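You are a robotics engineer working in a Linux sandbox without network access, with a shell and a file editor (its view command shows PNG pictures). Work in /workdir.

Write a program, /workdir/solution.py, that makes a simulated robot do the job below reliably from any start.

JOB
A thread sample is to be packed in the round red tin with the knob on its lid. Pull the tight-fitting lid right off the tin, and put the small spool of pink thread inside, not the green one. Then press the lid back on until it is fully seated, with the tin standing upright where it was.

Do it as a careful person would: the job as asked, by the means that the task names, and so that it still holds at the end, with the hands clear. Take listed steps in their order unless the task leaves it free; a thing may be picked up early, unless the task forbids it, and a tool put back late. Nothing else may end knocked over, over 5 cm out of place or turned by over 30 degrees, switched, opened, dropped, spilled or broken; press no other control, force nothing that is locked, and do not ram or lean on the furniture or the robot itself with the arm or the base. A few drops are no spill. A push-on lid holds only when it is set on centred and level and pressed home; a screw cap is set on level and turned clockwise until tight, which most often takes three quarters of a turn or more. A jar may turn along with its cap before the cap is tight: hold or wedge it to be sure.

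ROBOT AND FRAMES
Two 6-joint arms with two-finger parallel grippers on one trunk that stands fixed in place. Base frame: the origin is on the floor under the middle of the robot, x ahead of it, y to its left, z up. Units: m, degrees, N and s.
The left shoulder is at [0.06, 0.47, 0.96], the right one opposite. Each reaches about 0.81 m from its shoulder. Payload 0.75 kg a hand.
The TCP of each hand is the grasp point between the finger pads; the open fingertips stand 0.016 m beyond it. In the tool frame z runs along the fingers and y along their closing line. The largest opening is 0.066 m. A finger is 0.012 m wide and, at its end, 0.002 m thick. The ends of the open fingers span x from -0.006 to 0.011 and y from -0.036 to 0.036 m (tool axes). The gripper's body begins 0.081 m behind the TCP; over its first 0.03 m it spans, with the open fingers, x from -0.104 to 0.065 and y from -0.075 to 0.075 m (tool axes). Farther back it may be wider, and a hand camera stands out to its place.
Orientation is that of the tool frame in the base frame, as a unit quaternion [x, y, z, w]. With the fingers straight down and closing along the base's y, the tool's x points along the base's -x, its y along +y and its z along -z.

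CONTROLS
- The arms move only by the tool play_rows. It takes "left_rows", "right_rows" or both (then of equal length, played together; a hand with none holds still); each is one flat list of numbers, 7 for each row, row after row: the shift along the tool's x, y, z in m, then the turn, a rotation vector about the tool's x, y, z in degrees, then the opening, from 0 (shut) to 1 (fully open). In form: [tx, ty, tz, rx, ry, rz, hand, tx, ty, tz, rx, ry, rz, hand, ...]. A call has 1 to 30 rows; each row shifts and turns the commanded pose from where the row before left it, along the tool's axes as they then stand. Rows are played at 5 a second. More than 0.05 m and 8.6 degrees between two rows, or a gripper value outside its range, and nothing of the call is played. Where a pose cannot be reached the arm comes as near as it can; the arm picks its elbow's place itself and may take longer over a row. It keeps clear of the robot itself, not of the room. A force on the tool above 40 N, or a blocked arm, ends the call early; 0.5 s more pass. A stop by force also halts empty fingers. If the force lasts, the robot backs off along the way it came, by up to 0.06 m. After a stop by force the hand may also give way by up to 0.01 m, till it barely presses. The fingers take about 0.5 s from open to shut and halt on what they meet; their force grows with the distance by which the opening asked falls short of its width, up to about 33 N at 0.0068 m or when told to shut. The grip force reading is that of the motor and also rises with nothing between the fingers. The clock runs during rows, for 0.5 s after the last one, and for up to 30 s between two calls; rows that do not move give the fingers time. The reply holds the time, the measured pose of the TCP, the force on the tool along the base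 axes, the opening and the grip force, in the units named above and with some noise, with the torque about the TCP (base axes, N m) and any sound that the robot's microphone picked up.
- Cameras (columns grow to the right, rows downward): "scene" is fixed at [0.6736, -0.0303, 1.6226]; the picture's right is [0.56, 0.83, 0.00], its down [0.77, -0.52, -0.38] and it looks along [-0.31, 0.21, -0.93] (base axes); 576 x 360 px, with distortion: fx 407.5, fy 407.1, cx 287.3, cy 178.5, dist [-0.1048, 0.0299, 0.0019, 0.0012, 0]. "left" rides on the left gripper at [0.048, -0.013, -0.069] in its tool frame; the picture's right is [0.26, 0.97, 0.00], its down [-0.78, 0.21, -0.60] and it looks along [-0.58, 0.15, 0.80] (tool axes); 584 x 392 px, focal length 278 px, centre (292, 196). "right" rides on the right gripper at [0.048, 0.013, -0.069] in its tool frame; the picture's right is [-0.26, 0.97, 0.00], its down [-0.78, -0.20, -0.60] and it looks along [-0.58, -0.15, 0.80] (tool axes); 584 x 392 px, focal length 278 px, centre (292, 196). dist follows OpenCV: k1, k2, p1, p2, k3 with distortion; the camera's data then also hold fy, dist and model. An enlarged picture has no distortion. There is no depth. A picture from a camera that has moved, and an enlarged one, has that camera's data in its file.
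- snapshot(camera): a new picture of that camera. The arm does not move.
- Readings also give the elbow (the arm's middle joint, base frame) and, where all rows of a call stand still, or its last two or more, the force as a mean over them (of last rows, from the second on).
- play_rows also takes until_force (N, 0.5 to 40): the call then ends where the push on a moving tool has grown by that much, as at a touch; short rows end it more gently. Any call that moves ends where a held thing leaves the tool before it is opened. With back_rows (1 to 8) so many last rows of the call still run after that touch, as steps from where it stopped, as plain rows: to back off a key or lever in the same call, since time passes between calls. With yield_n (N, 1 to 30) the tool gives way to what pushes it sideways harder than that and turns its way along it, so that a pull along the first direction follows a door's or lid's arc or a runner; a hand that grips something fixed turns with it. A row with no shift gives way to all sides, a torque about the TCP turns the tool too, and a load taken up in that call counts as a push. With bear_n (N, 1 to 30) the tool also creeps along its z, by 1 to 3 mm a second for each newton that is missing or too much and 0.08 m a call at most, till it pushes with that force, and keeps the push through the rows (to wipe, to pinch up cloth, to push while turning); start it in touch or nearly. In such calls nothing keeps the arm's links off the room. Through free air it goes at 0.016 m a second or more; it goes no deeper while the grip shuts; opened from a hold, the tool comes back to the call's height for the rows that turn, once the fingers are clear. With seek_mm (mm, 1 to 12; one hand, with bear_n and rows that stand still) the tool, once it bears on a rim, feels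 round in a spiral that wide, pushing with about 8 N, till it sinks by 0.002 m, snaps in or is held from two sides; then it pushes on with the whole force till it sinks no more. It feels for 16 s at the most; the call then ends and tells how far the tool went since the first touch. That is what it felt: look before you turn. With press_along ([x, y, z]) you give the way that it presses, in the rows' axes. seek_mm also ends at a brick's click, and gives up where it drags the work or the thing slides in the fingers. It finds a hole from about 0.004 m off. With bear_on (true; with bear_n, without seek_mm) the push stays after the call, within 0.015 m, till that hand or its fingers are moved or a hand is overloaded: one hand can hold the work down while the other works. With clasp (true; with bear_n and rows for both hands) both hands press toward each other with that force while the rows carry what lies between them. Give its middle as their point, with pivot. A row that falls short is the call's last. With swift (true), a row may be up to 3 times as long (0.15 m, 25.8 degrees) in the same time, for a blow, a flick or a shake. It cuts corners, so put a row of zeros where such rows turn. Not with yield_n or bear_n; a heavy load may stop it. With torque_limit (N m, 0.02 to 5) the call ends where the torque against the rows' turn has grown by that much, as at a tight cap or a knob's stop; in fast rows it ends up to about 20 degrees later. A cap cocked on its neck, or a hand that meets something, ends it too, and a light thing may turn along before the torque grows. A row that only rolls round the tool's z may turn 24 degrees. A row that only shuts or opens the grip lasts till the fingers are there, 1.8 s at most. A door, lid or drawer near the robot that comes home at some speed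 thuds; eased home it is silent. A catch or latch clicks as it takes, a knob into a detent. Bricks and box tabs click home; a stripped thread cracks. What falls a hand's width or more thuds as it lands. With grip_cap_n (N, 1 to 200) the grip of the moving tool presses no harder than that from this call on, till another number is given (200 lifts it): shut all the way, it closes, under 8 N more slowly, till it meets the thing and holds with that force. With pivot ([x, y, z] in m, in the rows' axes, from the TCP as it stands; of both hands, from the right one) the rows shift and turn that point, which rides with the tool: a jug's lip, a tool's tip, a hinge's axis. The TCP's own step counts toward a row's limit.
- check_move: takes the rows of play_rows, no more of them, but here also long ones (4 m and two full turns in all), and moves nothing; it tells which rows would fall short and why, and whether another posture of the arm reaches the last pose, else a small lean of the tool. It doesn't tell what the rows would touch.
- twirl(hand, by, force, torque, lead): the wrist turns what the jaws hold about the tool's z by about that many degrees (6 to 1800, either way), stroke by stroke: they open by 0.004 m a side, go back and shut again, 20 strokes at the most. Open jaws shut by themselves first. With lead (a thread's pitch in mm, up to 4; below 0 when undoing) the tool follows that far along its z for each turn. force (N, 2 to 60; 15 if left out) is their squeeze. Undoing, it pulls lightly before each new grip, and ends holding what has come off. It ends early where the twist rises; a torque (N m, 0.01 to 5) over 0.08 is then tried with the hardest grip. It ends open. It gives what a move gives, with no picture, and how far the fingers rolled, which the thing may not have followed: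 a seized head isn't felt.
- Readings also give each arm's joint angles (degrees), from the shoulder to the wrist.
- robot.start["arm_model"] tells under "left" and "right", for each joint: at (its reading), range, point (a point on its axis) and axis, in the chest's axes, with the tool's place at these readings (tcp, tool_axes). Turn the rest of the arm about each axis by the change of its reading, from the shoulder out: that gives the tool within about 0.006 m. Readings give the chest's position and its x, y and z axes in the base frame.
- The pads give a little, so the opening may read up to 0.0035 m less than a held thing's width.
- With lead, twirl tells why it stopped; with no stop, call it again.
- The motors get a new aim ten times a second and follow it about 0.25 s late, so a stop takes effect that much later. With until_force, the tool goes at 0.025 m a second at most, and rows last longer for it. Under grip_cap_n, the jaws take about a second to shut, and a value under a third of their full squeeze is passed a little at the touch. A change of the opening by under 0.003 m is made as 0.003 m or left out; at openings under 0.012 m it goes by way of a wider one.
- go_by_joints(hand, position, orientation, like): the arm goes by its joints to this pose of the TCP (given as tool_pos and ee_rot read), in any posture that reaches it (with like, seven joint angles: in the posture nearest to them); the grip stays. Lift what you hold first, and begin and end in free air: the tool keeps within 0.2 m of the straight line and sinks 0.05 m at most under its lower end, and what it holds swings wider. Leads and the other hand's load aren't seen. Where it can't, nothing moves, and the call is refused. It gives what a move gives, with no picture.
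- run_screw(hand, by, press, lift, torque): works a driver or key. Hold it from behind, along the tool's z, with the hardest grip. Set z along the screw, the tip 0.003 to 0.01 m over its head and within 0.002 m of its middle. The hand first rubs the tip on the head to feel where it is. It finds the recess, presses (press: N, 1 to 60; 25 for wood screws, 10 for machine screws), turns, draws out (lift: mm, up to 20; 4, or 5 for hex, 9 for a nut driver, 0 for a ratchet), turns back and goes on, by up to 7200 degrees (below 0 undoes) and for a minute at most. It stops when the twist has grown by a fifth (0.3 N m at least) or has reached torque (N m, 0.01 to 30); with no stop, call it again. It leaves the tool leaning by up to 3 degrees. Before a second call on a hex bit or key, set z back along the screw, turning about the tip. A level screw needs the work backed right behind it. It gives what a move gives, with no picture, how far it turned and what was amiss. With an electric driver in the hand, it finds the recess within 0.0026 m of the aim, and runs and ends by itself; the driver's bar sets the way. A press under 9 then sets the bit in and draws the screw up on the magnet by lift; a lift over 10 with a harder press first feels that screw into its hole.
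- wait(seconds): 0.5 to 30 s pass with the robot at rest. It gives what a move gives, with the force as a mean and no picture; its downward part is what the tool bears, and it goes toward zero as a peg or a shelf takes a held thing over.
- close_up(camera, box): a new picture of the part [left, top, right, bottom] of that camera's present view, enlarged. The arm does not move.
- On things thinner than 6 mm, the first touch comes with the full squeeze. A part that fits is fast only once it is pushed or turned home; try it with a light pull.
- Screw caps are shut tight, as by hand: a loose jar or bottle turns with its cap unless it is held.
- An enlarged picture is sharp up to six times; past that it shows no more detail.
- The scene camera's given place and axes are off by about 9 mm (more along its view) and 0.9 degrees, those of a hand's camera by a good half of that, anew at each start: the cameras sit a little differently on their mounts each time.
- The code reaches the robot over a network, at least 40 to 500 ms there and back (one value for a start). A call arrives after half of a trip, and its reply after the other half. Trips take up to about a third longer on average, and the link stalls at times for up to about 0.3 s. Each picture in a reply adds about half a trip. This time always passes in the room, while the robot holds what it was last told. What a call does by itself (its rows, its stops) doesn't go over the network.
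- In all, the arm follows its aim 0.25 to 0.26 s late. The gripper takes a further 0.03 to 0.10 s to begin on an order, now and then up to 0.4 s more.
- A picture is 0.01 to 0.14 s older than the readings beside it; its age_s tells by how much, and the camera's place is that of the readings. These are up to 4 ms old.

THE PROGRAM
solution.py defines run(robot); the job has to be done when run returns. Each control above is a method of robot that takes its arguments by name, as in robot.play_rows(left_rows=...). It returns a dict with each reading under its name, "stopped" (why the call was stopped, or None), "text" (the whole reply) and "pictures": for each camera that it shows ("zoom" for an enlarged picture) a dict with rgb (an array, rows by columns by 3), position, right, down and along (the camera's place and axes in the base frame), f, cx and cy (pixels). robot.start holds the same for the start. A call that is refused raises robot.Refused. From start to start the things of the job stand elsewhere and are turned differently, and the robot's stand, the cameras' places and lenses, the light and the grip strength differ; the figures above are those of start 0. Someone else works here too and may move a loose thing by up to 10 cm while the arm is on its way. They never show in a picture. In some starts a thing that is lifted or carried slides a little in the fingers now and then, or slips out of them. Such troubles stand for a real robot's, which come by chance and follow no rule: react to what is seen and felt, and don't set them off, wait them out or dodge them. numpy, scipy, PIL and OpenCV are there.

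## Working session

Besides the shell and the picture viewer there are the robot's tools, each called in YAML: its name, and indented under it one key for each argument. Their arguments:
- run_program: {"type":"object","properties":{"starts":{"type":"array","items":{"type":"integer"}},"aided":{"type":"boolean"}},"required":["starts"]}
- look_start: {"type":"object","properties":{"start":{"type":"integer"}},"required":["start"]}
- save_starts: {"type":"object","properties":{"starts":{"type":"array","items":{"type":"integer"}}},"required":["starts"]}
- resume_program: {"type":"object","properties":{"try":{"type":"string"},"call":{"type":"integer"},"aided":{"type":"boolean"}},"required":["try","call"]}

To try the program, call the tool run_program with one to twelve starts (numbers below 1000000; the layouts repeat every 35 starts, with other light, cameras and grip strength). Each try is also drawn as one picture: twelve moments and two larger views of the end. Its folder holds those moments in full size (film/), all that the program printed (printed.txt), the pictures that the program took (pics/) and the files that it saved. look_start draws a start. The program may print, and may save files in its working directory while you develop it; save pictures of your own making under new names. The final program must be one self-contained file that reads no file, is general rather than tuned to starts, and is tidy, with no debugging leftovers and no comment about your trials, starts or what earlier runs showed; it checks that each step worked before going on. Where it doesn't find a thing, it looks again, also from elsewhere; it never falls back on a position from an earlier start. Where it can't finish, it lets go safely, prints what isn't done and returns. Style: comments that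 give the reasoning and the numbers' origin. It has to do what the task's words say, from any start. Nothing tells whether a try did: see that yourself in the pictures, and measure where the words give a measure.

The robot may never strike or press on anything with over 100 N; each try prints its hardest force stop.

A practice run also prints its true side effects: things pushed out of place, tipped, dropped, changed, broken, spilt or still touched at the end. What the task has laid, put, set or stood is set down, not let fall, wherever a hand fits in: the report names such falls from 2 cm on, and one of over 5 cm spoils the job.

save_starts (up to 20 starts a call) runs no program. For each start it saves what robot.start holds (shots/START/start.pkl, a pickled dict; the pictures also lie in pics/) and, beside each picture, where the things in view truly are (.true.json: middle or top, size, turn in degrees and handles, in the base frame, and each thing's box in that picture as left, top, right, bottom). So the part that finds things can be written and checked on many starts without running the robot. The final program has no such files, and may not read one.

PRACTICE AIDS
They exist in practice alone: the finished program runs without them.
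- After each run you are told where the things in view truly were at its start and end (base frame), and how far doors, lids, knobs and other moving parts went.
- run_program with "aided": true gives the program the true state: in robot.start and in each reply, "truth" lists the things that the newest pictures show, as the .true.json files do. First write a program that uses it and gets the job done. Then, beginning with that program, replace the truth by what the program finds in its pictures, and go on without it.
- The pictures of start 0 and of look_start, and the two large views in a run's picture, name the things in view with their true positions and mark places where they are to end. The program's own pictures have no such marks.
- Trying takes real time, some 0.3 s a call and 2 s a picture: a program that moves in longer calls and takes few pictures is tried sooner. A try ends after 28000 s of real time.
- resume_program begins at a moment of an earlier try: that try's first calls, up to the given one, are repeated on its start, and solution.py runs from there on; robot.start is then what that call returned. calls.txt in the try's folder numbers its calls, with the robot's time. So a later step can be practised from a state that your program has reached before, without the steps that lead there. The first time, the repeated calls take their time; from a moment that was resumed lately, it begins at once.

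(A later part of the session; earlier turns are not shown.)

View /workdir/pics/m_scene_0.png

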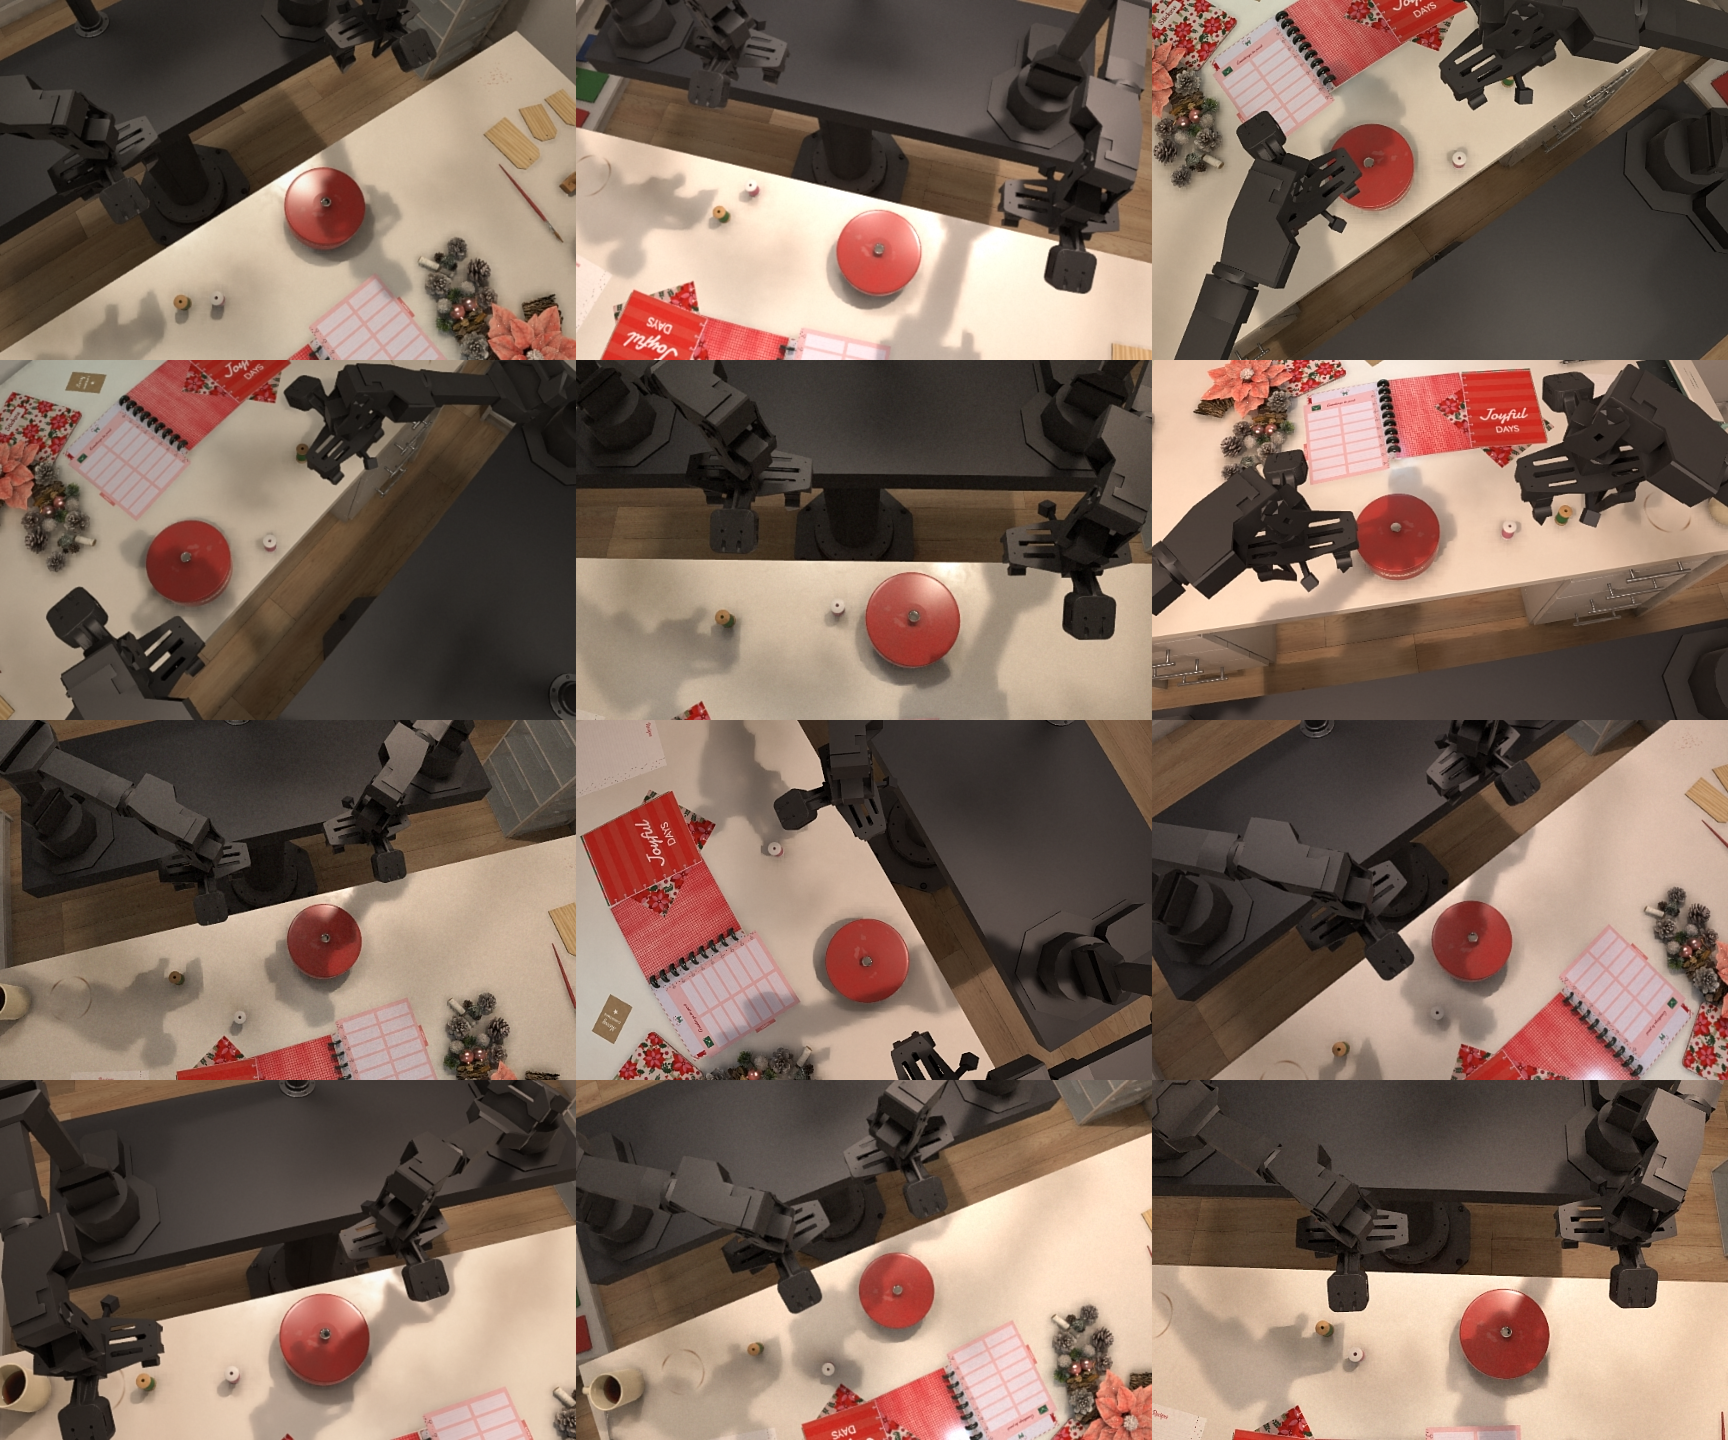

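View /workdir/pics/m_scene_12.png

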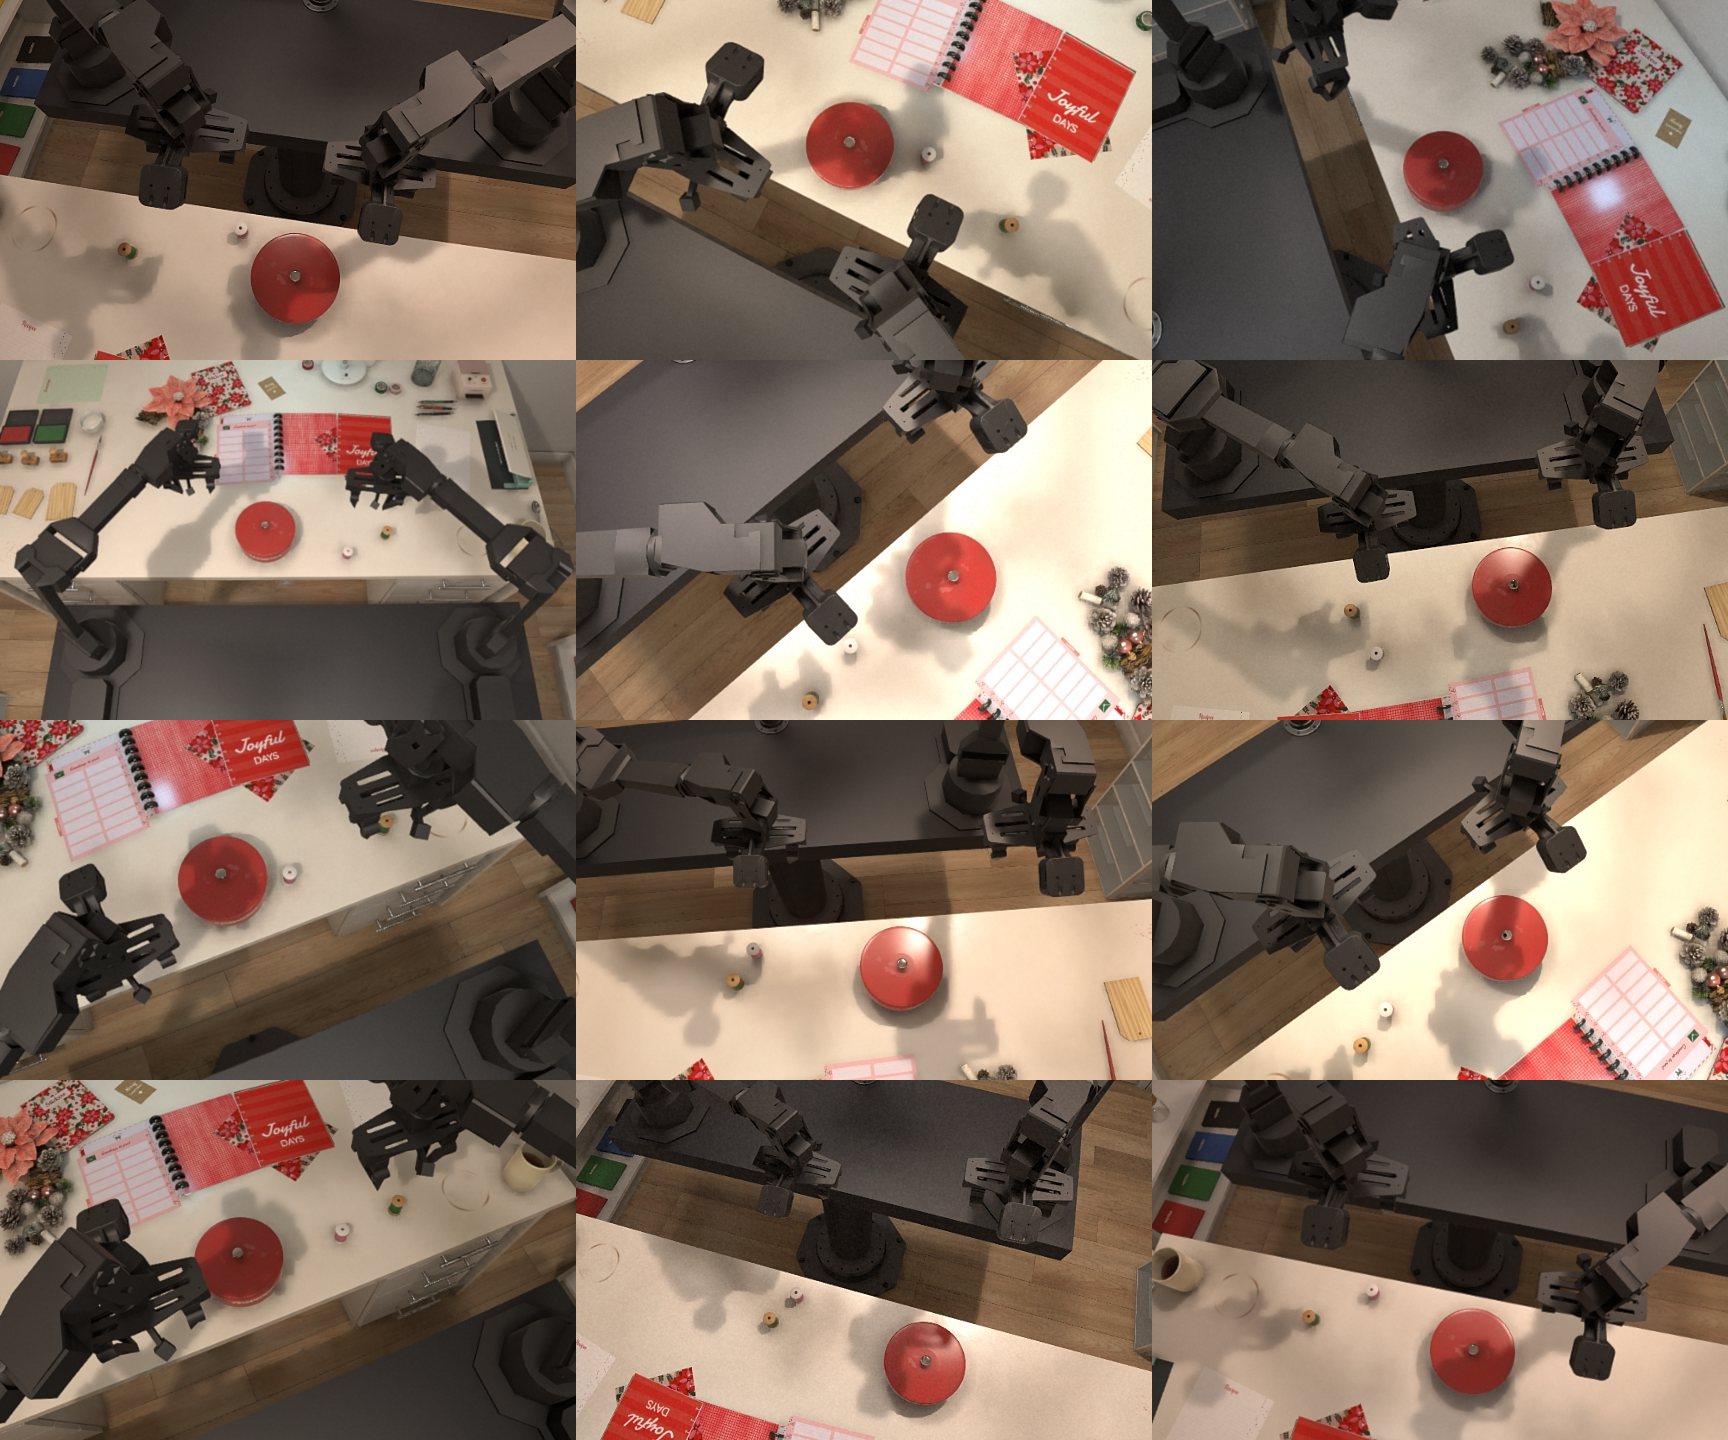

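View /workdir/pics/m_right_0.png

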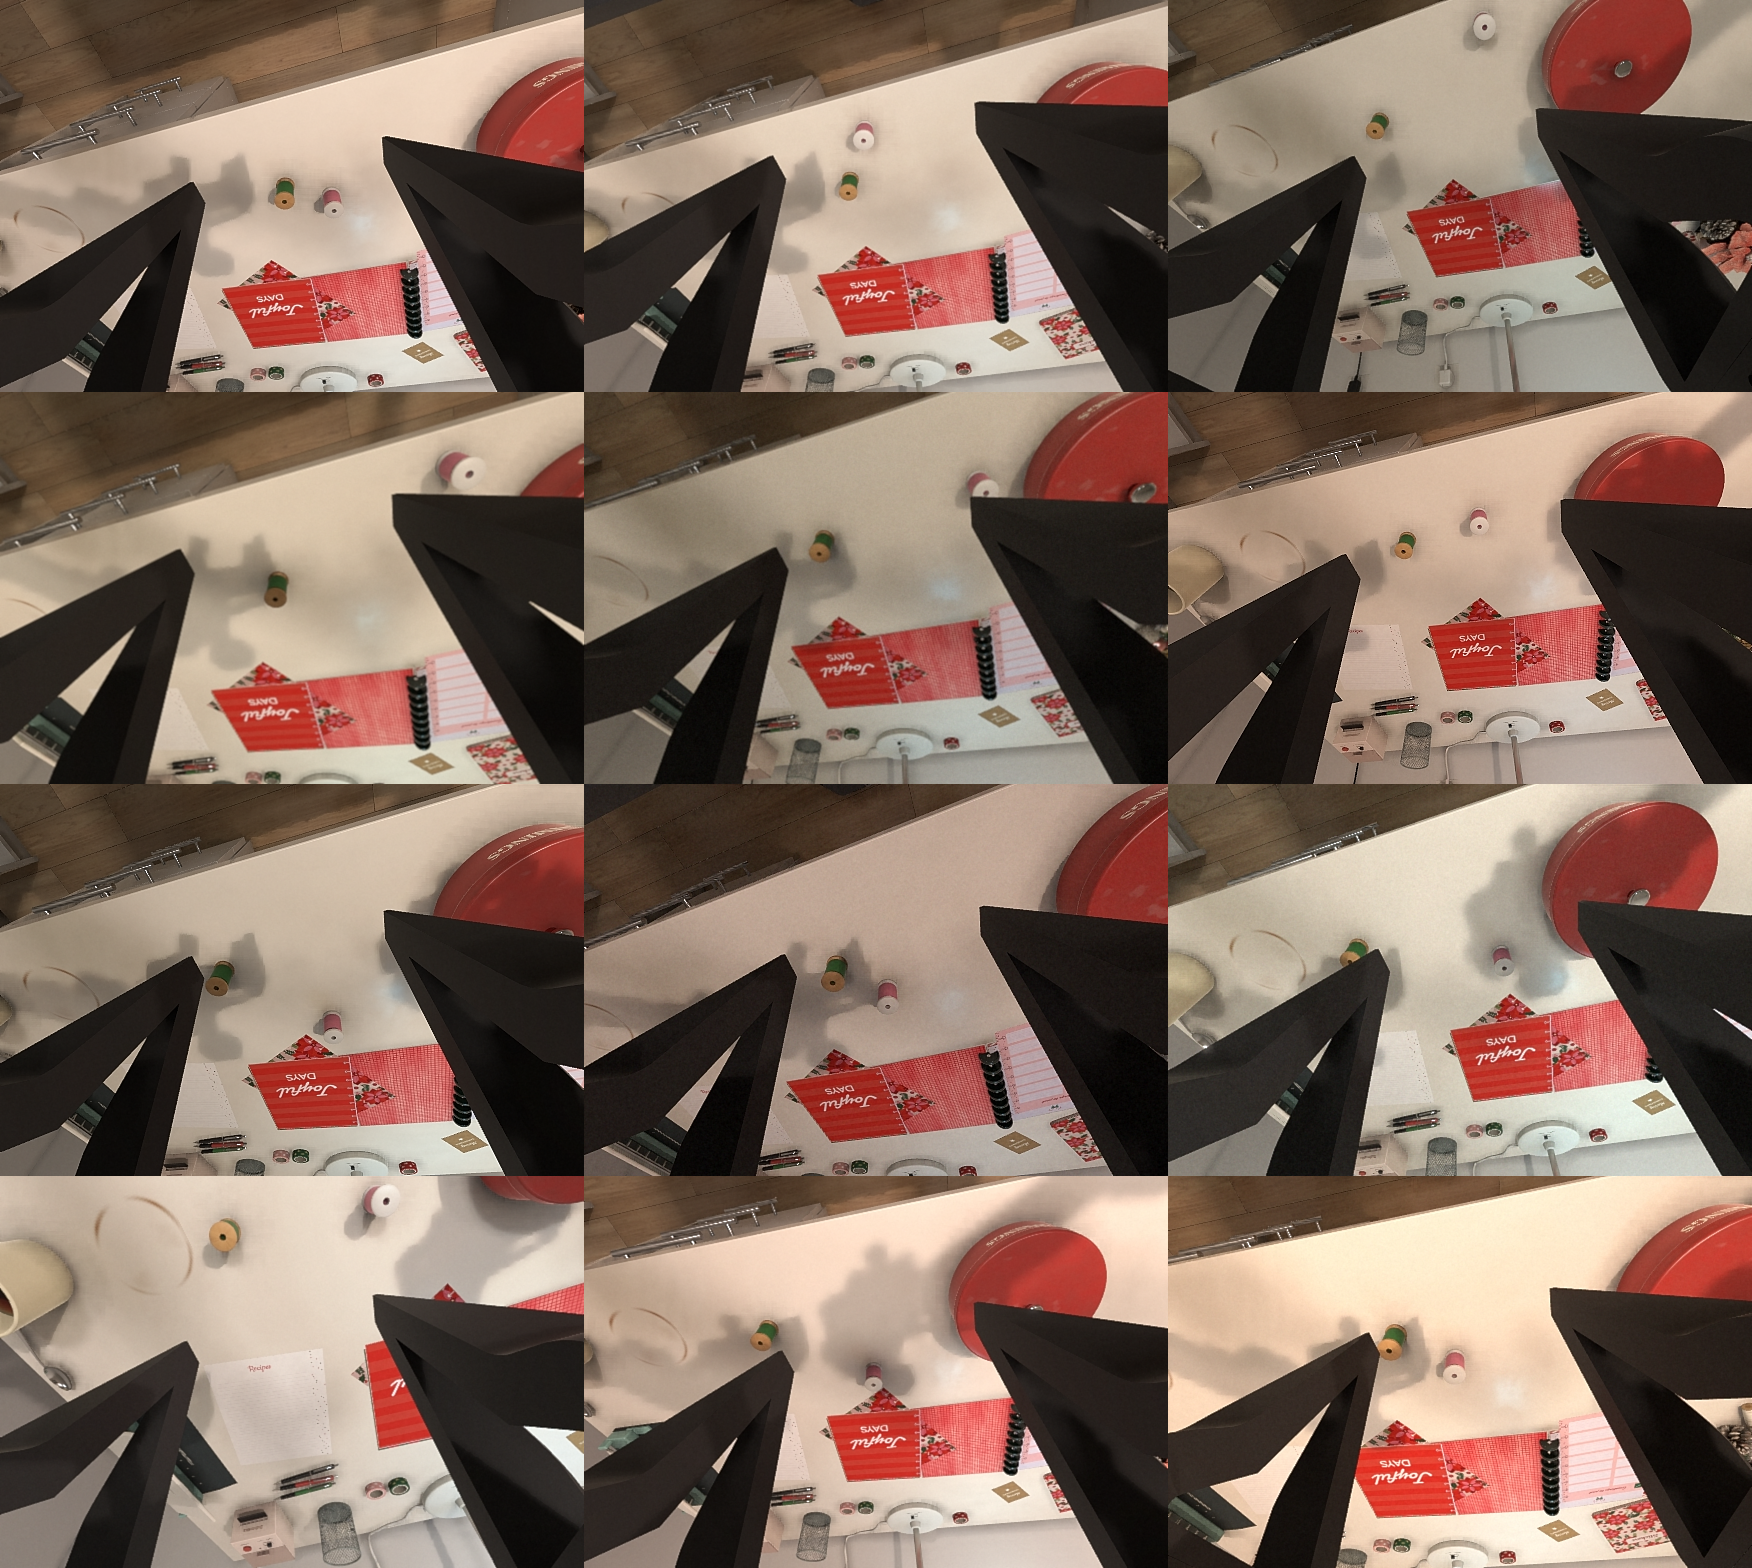

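```bash
cd /workdir; cat > lib0.py <<'E'
import numpy as np, pickle
from scipy.spatial.transform import Rotation as Rot
from PIL import Image
np.set_printoptions(precision=4, suppress=True, linewidth=160)
DOWN = Rot.from_matrix([[-1,0,0],[0,1,0],[0,0,-1]])
def yawed(deg): return Rot.from_euler('z',deg,degrees=True)*DOWN
class Bot:
    def __init__(s, robot):
        s.r=robot; s.last=robot.start
        s.cmd={h:(s.pos(h),s.rot(h)) for h in('left','right')}
        s.grip={h:min(1,s.last[h+'_gripper_width']/0.0659) for h in('left','right')}
    def pos(s,h): return np.array(s.last[h+'_tool_pos'])
    def rot(s,h): return Rot.from_quat(s.last[h+'_ee_rot'])
    def rows(s,h,p,R,step=0.03,turn=8,n=None,grip=None):
        p0,R0=s.cmd[h]
        rv=(R0.inv()*R).as_rotvec()
        if n is None: n=max(1,int(np.ceil(np.linalg.norm(p-p0)/step)),int(np.ceil(np.degrees(np.linalg.norm(rv))/turn)))
        if grip is not None: s.grip[h]=grip
        out=[]
        for i in range(n):
            Ri=R0*Rot.from_rotvec(rv*i/n)
            out.append([*Ri.inv().apply((p-p0)/n),*np.degrees(rv/n),s.grip[h]])
        s.cmd[h]=(np.array(p,float),R)
        return out
    def play(s,rows,**kw):
        n=max(len(v) for v in rows.values())
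        for h in rows: rows[h]=rows[h]+[[0,0,0,0,0,0,s.grip[h]]]*(n-len(rows[h]))
        for i in range(0,n,30):
            s.last=s.r.play_rows(**{h+'_rows':[float(x) for r in v[i:i+30] for x in r] for h,v in rows.items()},**kw)
            if s.last['stopped']: break
        return s.last
    def move(s,h,p,R=None,step=0.03,turn=8,grip=None,still=0,tag='',**kw):
        if R is None: R=s.cmd[h][1]
        rows=s.rows(h,np.array(p,float),R,step,turn,grip=grip)+[[0,0,0,0,0,0,s.grip[h]]]*still
        s.play({h:rows},**kw); s.show(h,tag)
    def show(s,h,tag=''):
        p,R=s.cmd[h]
        print(f"{tag} t={s.last['t']} {h} pos",s.pos(h),'err',(s.pos(h)-p)*1000,'rerr',np.degrees((s.rot(h)*R.inv()).as_rotvec()).round(1),'F',s.last[h+'_wrist_force'],'T',s.last[h+'_ft_torque'],'w',s.last[h+'_gripper_width'],s.last[h+'_finger_force'],'stop',s.last['stopped'])
def thing(rep,name):
    return [t for t in rep['truth'] if t['name']==name] if isinstance(rep['truth'],list) else None
E
cat > e1.py <<'E'
def run(robot):
    b=Bot(robot)
    print(robot.start['truth'])
    h='left'
    for i in range(3):
        b.move(h,b.cmd[h][0],tag='zero')
    print(b.last['text']); print(b.last.keys(), b.last['pictures'].keys())
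    k=np.array([0.505,0.211,0.825])
    b.move(h,k+[-0.1,0,0.12],DOWN,tag='above')
    r=robot.snapshot(camera='left'); print(r['text'], r.keys())
    b.move(h,b.cmd[h][0],tag='zero')
    b.move(h,k+[0,0,0.08],DOWN,tag='above')
    r=robot.snapshot(camera='left')
    b.move(h,k+[0,0,0.03],DOWN,tag='above')
    r=robot.snapshot(camera='left')
    r=robot.close_up(camera='left',box=[200,80,400,214]); print(r['text'],{k:v for k,v in r['pictures']['zoom'].items() if k!='rgb'},r['pictures']['zoom']['rgb'].shape)
    b.move(h,k+[0,0,0.10],DOWN,tag='above')
    b.move(h,k+[-0.2,0.0,0.10],DOWN,tag='back')
    b.move(h,k+[-0.2,0.0,0.0],Rot.from_euler('y',-30,degrees=True)*DOWN,tag='back')
    r=robot.snapshot(camera='left')
    r=robot.close_up(camera='scene',box=[270,150,380,260]); print(r['text'],{k:v for k,v in r['pictures']['zoom'].items() if k!='rgb'},r['pictures']['zoom']['rgb'].shape)
E
cat lib0.py e1.py > solution.py
```

```text
(no output)
```

run_program:
  starts: [0]
  aided: true

```text
start 0: the program ran to its end; ended at 13 s after 16 calls; force stops 0; side effects: none; picture: runs/003_start0/film.png
truly, at the start (base frame, m): trimmings tin middle [0.505, 0.211, 0.78], turned -90.0 degrees; thread spool middle [0.538, -0.076, 0.771], turned 6.0 degrees; lid middle [0.505, 0.211, 0.813], turned -90.0 degrees; thread spool middle [0.505, -0.139, 0.771], turned -90.0 degrees
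truly, at the end (base frame, m): trimmings tin middle [0.505, 0.211, 0.78], turned -90.0 degrees; thread spool middle [0.538, -0.076, 0.771], turned 6.0 degrees; lid middle [0.505, 0.211, 0.813], turned -90.0 degrees; thread spool middle [0.505, -0.139, 0.771], turned -90.0 degrees; birch stick middle [0.726, 0.332, 0.757], turned -152.0 degrees
truly, parts that move: planner front cover turns from -2 (shut) to 190 (open) degrees: 184.8 at the start, 184.8 to 184.8 on the way, 184.8 at the end
r_width: 0.0659
right_finger_force: 0.0
right_joint angles: [53.7, 25.8, 0.0, 58.4, 0.0, 96.5, 53.6]
right_elbow: [0.169, -0.3221, 1.204]
left joints allow a turn about the tool's z of: [190.0, -150.0]
chest position: [-0.0, -0.0, 0.96]
chest axes: [[1.0, 0.0, 0.0], [0.0, 1.0, 0.0], [0.0, 0.0, 1.0]]
dict_keys(['stopped', 'text', 't', 'left_tool_pos', 'left_ee_rot', 'left_wrist_force', 'left_mean force', 'left_ft_torque', 'left_gripper_width', 'left_finger_force', 'left_joint angles', 'left_elbow', 'right_tool_pos', 'right_ee_rot', 'right_wrist_force', 'right_mean force', 'right_ft_torque', 'right_gripper_width', 'right_finger_force', 'right_joint angles', 'right_elbow', "left joints allow a turn about the tool's z of", 'chest position', 'chest axes', 'truth', 'pictures']) dict_keys([])
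above t=4.5 left pos [0.4037 0.2138 0.9456] err [-1.3  2.8  0.6] rerr [0.5 0.2 0.1] F [-11.6, 9.7, -2.3] T [0.19, 0.37, -0.01] w 0.0659 0.0 stop None
taken dict_keys(['stopped', 'text', 'taken', 'truth', 'pictures'])
zero t=5.4 left pos [0.4046 0.213  0.9458] err [-0.4  2.   0.8] rerr [0.3 0.  0.1] F [-9.2, 7.7, 0.2] T [0.21, 0.36, 0.02] w 0.0659 0.1 stop None
above t=6.8 left pos [0.5014 0.2113 0.9079] err [-3.6  0.3  2.9] rerr [ 0.3 -0.2  0.2] F [-18.7, 11.4, -2.9] T [-0.13, -0.34, 0.02] w 0.0659 0.0 stop None
above t=8.0 left pos [0.5059 0.2087 0.8612] err [ 0.9 -2.3  6.2] rerr [ 0.  -0.6  0.1] F [4.4, -2.7, 5.4] T [0.24, 0.25, 0.0] w 0.0659 0.1 stop None
2.92 times; it has an f, cx and cy of its own {'position': array([0.457 , 0.1958, 0.93  ]), 'right': array([-0.2582,  0.9661, -0.0022]), 'down': array([0.7686, 0.2068, 0.6053]), 'along': array([ 0.5853,  0.1547, -0.796 ]), 'f': 811.8, 'cx': 268.6, 'cy': 339.1, 'age_s': 0.115} (392, 584, 3)
above t=9.5 left pos [0.5033 0.2115 0.9039] err [ -1.7   0.5 -21.1] rerr [1.4 1.7 0.2] F [-1.3, 0.3, -8.5] T [-0.11, -0.34, 0.02] w 0.0659 0.1 stop None
back t=11.5 left pos [0.3073 0.2136 0.9197] err [ 2.3  2.6 -5.3] rerr [1.1 0.5 0.2] F [12.2, -9.7, -0.5] T [0.21, 0.3, 0.04] w 0.0659 0.1 stop None
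back t=12.9 left pos [0.3099 0.2104 0.8326] err [ 4.9 -0.6  7.6] rerr [-0.6 -0.4  1. ] F [1.8, -2.4, 5.1] T [0.25, -0.1, 0.22] w 0.0659 0.0 stop None
3.23 times; it has an f, cx and cy of its own {'position': array([ 0.6736, -0.0303,  1.6226]), 'right': array([0.5614, 0.8275, 0.    ]), 'down': array([ 0.7659, -0.5196, -0.3788]), 'along': array([-0.3134,  0.2126, -0.9255]), 'f': 1317.3, 'cx': 164.9, 'cy': 92.7, 'age_s': 0.091} (358, 576, 3)
```

```bash
cd /workdir/runs/003_start0; ls . pics; head -c 2500 printed.txt; cat calls.txt; cat > /workdir/mont.py <<'E'
import sys
from PIL import Image
out=sys.argv[1]; cols=int(sys.argv[2]); fs=sys.argv[3:]
ims=[Image.open(f).convert('RGB') for f in fs]
w=max(i.size[0] for i in ims);h=max(i.size[1] for i in ims)
M=Image.new('RGB',(w*cols,h*((len(ims)+cols-1)//cols)))
for i,im in enumerate(ims): M.paste(im,((i%cols)*w,(i//cols)*h))
M.save(out)
E
python3 /workdir/mont.py /workdir/pics/m.png 3 $(ls pics/*.png | grep -v 000_)
```

```text
.:
calls.txt
film
film.png
pics
printed.txt
solution.py

pics:
000_left.json
000_left.png
000_right.json
000_right.png
000_scene.json
000_scene.png
005_left.json
005_left.png
009_left.json
009_left.png
011_left.json
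011_left.png
012_zoom.json
012_zoom.png
017_left.json
017_left.png
018_zoom.json
018_zoom.png
[{'name': 'trimmings tin', 'centre': [0.505, 0.211, 0.78], 'size': [0.166, 0.166, 0.06], 'yaw': -90.0, 'tilt': 0, 'foot_top_z': [0.75, 0.81]}, {'name': 'thread spool', 'centre': [0.538, -0.076, 0.771], 'size': [0.028, 0.028, 0.043], 'yaw': 6.0, 'tilt': 0, 'foot_top_z': [0.75, 0.793]}, {'name': 'lid', 'centre': [0.505, 0.211, 0.813], 'size': [0.172, 0.172, 0.034], 'yaw': -90.0, 'tilt': 0, 'foot_top_z': [0.796, 0.83], 'handles': [[0.505, 0.211, 0.825]]}, {'name': 'thread spool', 'centre': [0.505, -0.139, 0.771], 'size': [0.028, 0.028, 0.043], 'yaw': -90.0, 'tilt': 0, 'foot_top_z': [0.75, 0.793]}]
zero t=0.8 left pos [0.3858 0.3455 1.0632] err [-0.2 -0.2  0. ] rerr [-0.1  0.1  0. ] F [-0.2, -0.3, -0.7] T [0.07, -0.14, 0.03] w 0.0659 0.1 stop None
zero t=1.6 left pos [0.3858 0.3455 1.0632] err [-0.2 -0.2  0. ] rerr [-0.1  0.1  0.1] F [-1.2, -1.2, -1.4] T [0.04, -0.11, 0.01] w 0.0659 0.0 stop None
zero t=2.4 left pos [0.3858 0.3455 1.0632] err [-0.2 -0.2  0. ] rerr [-0.1  0.1  0.1] F [-1.4, -0.7, -0.8] T [0.06, -0.11, 0.02] w 0.0659 0.1 stop None
t: 2.4
left_tool_pos: [0.3858, 0.3455, 1.0632]
left_ee_rot: [0.0, 1.0, 0.001, -0.005]
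left_wrist_force: [-1.4, -0.7, -0.8]
left_mean force: [-1.0, -0.53, -1.18]
left_ft_torque: [0.06, -0.11, 0.02]
left_gripper_width: 0.0659
left_finger_force: 0.1
left_joint angles: [20.8, -1.7, 0.0, 91.4, 0.2, 90.9, 20.7]
left_elbow: [0.1081, 0.452, 1.2621]
right_tool_pos: [0.3444, -0.0832, 1.0345]
right_ee_rot: [0.0, 1.0, -0.005, -0.004]
right_wrist_force: [4.3, 6.0, 3.9]
right_mean force: [4.01, 5.89, 4.33]
right_ft_torque: [-0.35, 0.22, -0.02]
right_gripper_width: 0.0659
right_finger_force: 0.0
right_joint angles: [53.7, 25.8, 0.0, 58.4, 0.0, 96.5, 53.6]
right_elbow: [0.169, -0.3221, 1.204]
left joints allow a turn about the tool's z of: [190.0, -150.0]
chest position: [-0.0, -0.0, 0.96]
chest axes: [[1.0, 0.0, 0.0], [0.0, 1.0, 0.0], [0.0, 0.0, 1.0]]
dict_keys(['stopped', 'text', 't', 'left_tool_pos', 'left_ee_rot', 'left_wrist_force', 'left_mean force', 'left_ft_torque', 'left_gripper_width', 'left_finger_force', 'left_joint angles', 'left_elbow', 'right_tool_pos', 'right_ee_rot', 'right_wrist_force', 'right_mean force', 'right_ft_torque', 'right_gripper_width', 'right_finger_force', 'right_joint angles', 'right_elbow', "left joints allow a turn about the tool's z of", 'chest position', 'chest axes', 'truth', 'pictures']) dict_keys([])
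above t=4.5 left pos [0.4037 0.2138 0.9456] err [-1.3  2.8  0.6] rerr [0.5 0.2 0.1] F [-11.6, 9.71 0.8 s play_rows
2 1.6 s play_rows
3 2.4 s play_rows
4 4.5 s play_rows
5 4.6 s snapshot
6 5.4 s play_rows
7 6.8 s play_rows
8 6.9 s snapshot
9 8.0 s play_rows
10 8.1 s snapshot
11 8.2 s close_up
12 9.5 s play_rows
13 11.5 s play_rows
14 12.9 s play_rows
15 13.0 s snapshot
16 13.1 s close_up
```

View /workdir/pics/m.png

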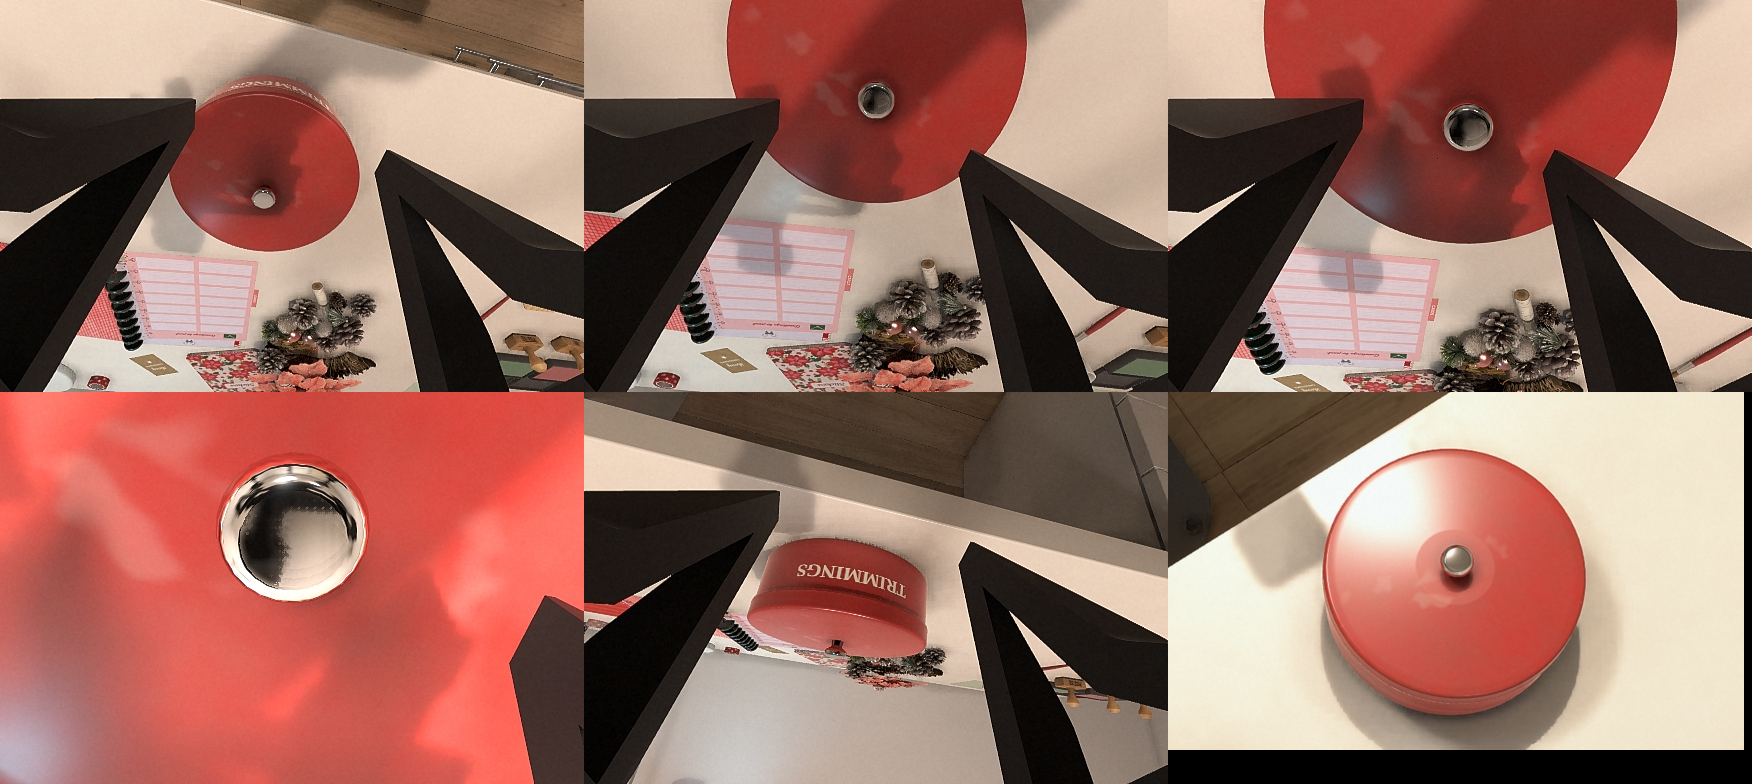

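```bash
cd /workdir; cat >> lib0.py <<'E'
def tr(rep,tag=''):
    print('   truth',tag,[(t['name'][-5:],t['centre'],t['tilt'],t['yaw']) for t in rep['truth'] if t['name'] in('trimmings tin','lid','thread spool')])
E
cat > e2.py <<'E'
def run(robot):
    b=Bot(robot)
    h='left'
    k=np.array([0.505,0.211,0.83])
    Rr=Rot.from_euler('z',70,degrees=True)*Rot.from_euler('y',-40,degrees=True)*DOWN
    b.move('right',k+[-0.05,-0.16,0.1],Rr,tag='r')
    b.move('right',k+[-0.05,-0.16,0.02],Rr,tag='r',still=3)
    r=robot.snapshot(camera='right')
    r=robot.close_up(camera='right',box=[220,160,420,294])
    b.move(h,k+[0,0,0.08],DOWN,tag='above')
    b.move(h,k+[0,0,0.03],DOWN,tag='above',still=5)
    b.move(h,k+[0,0,0.0],DOWN,step=0.005,tag='down',still=3)
    r=robot.snapshot(camera='right')
    r=robot.snapshot(camera='left')
    b.move(h,k+[0,0,-0.004],DOWN,step=0.005,tag='down',still=3)
    b.move(h,k+[0,0,-0.004],DOWN,grip=0,tag='shut',still=5)
    r=robot.snapshot(camera='right'); tr(r)
    r=robot.close_up(camera='right',box=[220,160,420,294])
    r=robot.snapshot(camera='left')
    for dz in (0.01,0.02,0.03,0.05):
        b.move(h,k+[0,0,dz],DOWN,step=0.005,tag='up',still=3); 
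        r=robot.snapshot(camera='right'); tr(r)
E
cat lib0.py e2.py > solution.py
```

```text
(no output)
```

run_program:
  starts: [0]
  aided: true

```text
start 0: the program ran to its end; ended at 24 s after 22 calls; force stops 0; side effects: trim tin/cap is still touched; picture: runs/004_start0/film.png
truly, at the start (base frame, m): trimmings tin middle [0.505, 0.211, 0.78], turned -90.0 degrees; thread spool middle [0.538, -0.076, 0.771], turned 6.0 degrees; lid middle [0.505, 0.211, 0.813], turned -90.0 degrees; thread spool middle [0.505, -0.139, 0.771], turned -90.0 degrees
truly, at the end (base frame, m): trimmings tin middle [0.498, 0.214, 0.78], turned -90.0 degrees; thread spool middle [0.538, -0.076, 0.771], turned 6.0 degrees; lid middle [0.499, 0.213, 0.84], turned -90.0 degrees; thread spool middle [0.505, -0.139, 0.771], turned -90.0 degrees; birch stick middle [0.726, 0.332, 0.757], turned -152.0 degrees; frosted cone pick middle [0.745, 0.362, 0.773], turned -90.0 degrees; frosted pine cone middle [0.773, 0.316, 0.77], turned -90.0 degrees; birch stick middle [0.763, 0.352, 0.756], turned -152.0 degrees; frosted pine cone middle [0.737, 0.407, 0.765], turned -90.0 degrees; card list page middle [0.798, 0.136, 0.758], its own corners [[0.676, 0.226, 0.754], [0.684, 0.046, 0.762], [0.919, 0.057, 0.763], [0.911, 0.236, 0.754]], 100% lying open; cards divider middle [0.799, 0.137, 0.757], its own corners [[0.677, 0.224, 0.753], [0.687, 0.044, 0.762], [0.921, 0.057, 0.762], [0.911, 0.237, 0.753]], 100% lying open; card list page middle [0.8, 0.135, 0.758], its own corners [[0.677, 0.223, 0.753], [0.688, 0.044, 0.762], [0.923, 0.059, 0.762], [0.911, 0.238, 0.753]], 100% lying open; wool pompom middle [0.812, 0.298, 0.764], turned -89.0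 degrees; pine sprig middle [0.812, 0.334, 0.768], turned -89.0 degrees; planner front cover middle [0.828, 0.13, 0.755], turned to 184.8 degrees (shut -2.0, open 190.0); lined notes page middle [0.829, 0.118, 0.758], its own corners [[0.709, 0.211, 0.753], [0.713, 0.031, 0.763], [0.948, 0.037, 0.763], [0.944, 0.217, 0.753]], 100% lying open
truly, parts that move: planner front cover turns from -2 (shut) to 190 (open) degrees: 184.8 at the start, 184.8 to 184.8 on the way, 184.8 at the end; planner back cover turns from 0 (shut) to 190 (open) degrees: 184.8 at the start, 184.8 to 184.8 on the way, 184.8 at the end
1  0.1] F [-16.2, -17.3, -0.3] T [-0.31, 0.23, 0.15] w 0.0659 0.2 stop None
r t=4.4 right pos [0.4591 0.0556 0.86  ] err [ 4.1  4.6 10. ] rerr [ 0.6 -0.6  0.2] F [0.2, 1.2, 4.9] T [-0.12, -0.02, 0.03] w 0.0659 0.1 stop None
above t=6.9 left pos [0.5008 0.214  0.9093] err [-4.2  3.  -0.7] rerr [0.3 0.5 0. ] F [-17.0, 10.5, -1.9] T [0.12, 0.33, -0.01] w 0.0659 0.0 stop None
above t=8.9 left pos [0.5071 0.2099 0.8644] err [ 2.1 -1.1  4.4] rerr [-0.1 -0.5  0. ] F [3.4, -1.6, 6.5] T [0.15, 0.4, 0.03] w 0.0659 0.1 stop None
down t=11.5 left pos [0.5077 0.2097 0.8352] err [ 2.7 -1.3  5.2] rerr [-0.1 -0.3  0. ] F [3.5, -1.2, 5.2] T [0.13, 0.38, 0.01] w 0.0659 0.1 stop None
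down t=13.2 left pos [0.5064 0.2104 0.8315] err [ 1.4 -0.6  5.5] rerr [-0.1 -0.3  0. ] F [4.5, -3.3, 8.9] T [0.39, 0.45, 0.02] w 0.0659 0.0 stop None
shut t=15.4 left pos [0.5063 0.2109 0.8306] err [ 1.3 -0.1  4.6] rerr [ 0.  -0.3 -0.1] F [-6.0, 4.5, 5.6] T [0.16, -0.19, -0.01] w 0.0189 32.8 stop None
   truth  [('s tin', [0.505, 0.21, 0.78], 0, -90.0), ('spool', [0.538, -0.076, 0.771], 0, 6.0), ('lid', [0.505, 0.209, 0.812], 0, -90.0), ('spool', [0.505, -0.139, 0.771], 0, -90.0)]
up t=17.6 left pos [0.504  0.2124 0.8328] err [-1.   1.4 -7.2] rerr [0.5 0.7 0. ] F [-9.9, 5.5, -3.7] T [-0.22, -0.36, 0.05] w 0.0186 33.0 stop None
   truth  [('s tin', [0.503, 0.211, 0.78], 0, -90.0), ('spool', [0.538, -0.076, 0.771], 0, 6.0), ('lid', [0.502, 0.211, 0.815], 0, -90.0), ('spool', [0.505, -0.139, 0.771], 0, -90.0)]
up t=19.6 left pos [0.501  0.2142 0.8336] err [ -4.    3.2 -16.4] rerr [1.  1.6 0. ] F [-3.8, 1.7, -8.1] T [-0.21, -0.35, 0.02] w 0.0189 32.8 stop None
   truth  [('s tin', [0.499, 0.213, 0.78], 0, -90.0), ('spool', [0.538, -0.076, 0.771], 0, 6.0), ('lid', [0.499, 0.213, 0.816], 1, -90.0), ('spool', [0.505, -0.139, 0.771], 0, -90.0)]
up t=21.5 left pos [0.5003 0.2146 0.8389] err [ -4.7   3.6 -21.1] rerr [1.4 2.2 0.1] F [0.3, 0.1, -8.9] T [-0.16, -0.33, 0.04] w 0.0189 32.8 stop None
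   truth  [('s tin', [0.498, 0.214, 0.78], 0, -90.0), ('spool', [0.538, -0.076, 0.771], 0, 6.0), ('lid', [0.498, 0.214, 0.821], 2, -90.0), ('spool', [0.505, -0.139, 0.771], 0, -90.0)]
up t=23.8 left pos [0.5017 0.214  0.8583] err [ -3.3   3.  -21.7] rerr [1.4 2.2 0.1] F [-0.6, 1.4, -10.2] T [-0.2, -0.33, -0.06] w 0.0189 33.2 stop None
   truth  [('s tin', [0.498, 0.214, 0.78], 0, -90.0), ('spool', [0.538, -0.076, 0.771], 0, 6.0), ('lid', [0.499, 0.213, 0.84], 2, -90.0), ('spool', [0.505, -0.139, 0.771], 0, -90.0)]
```

```bash
cd /workdir/runs/004_start0; ls pics | grep png | tr '\n' ' '; python3 /workdir/mont.py /workdir/pics/m.png 3 $(ls pics/*.png | grep -v 000_ | sed -n '1,7p;9p;11p')
```

```text
000_left.png 000_right.png 000_scene.png 003_right.png 004_zoom.png 009_right.png 010_left.png 014_right.png 015_zoom.png 016_left.png 018_right.png 021_right.png 023_right.png 025_right.png 
```

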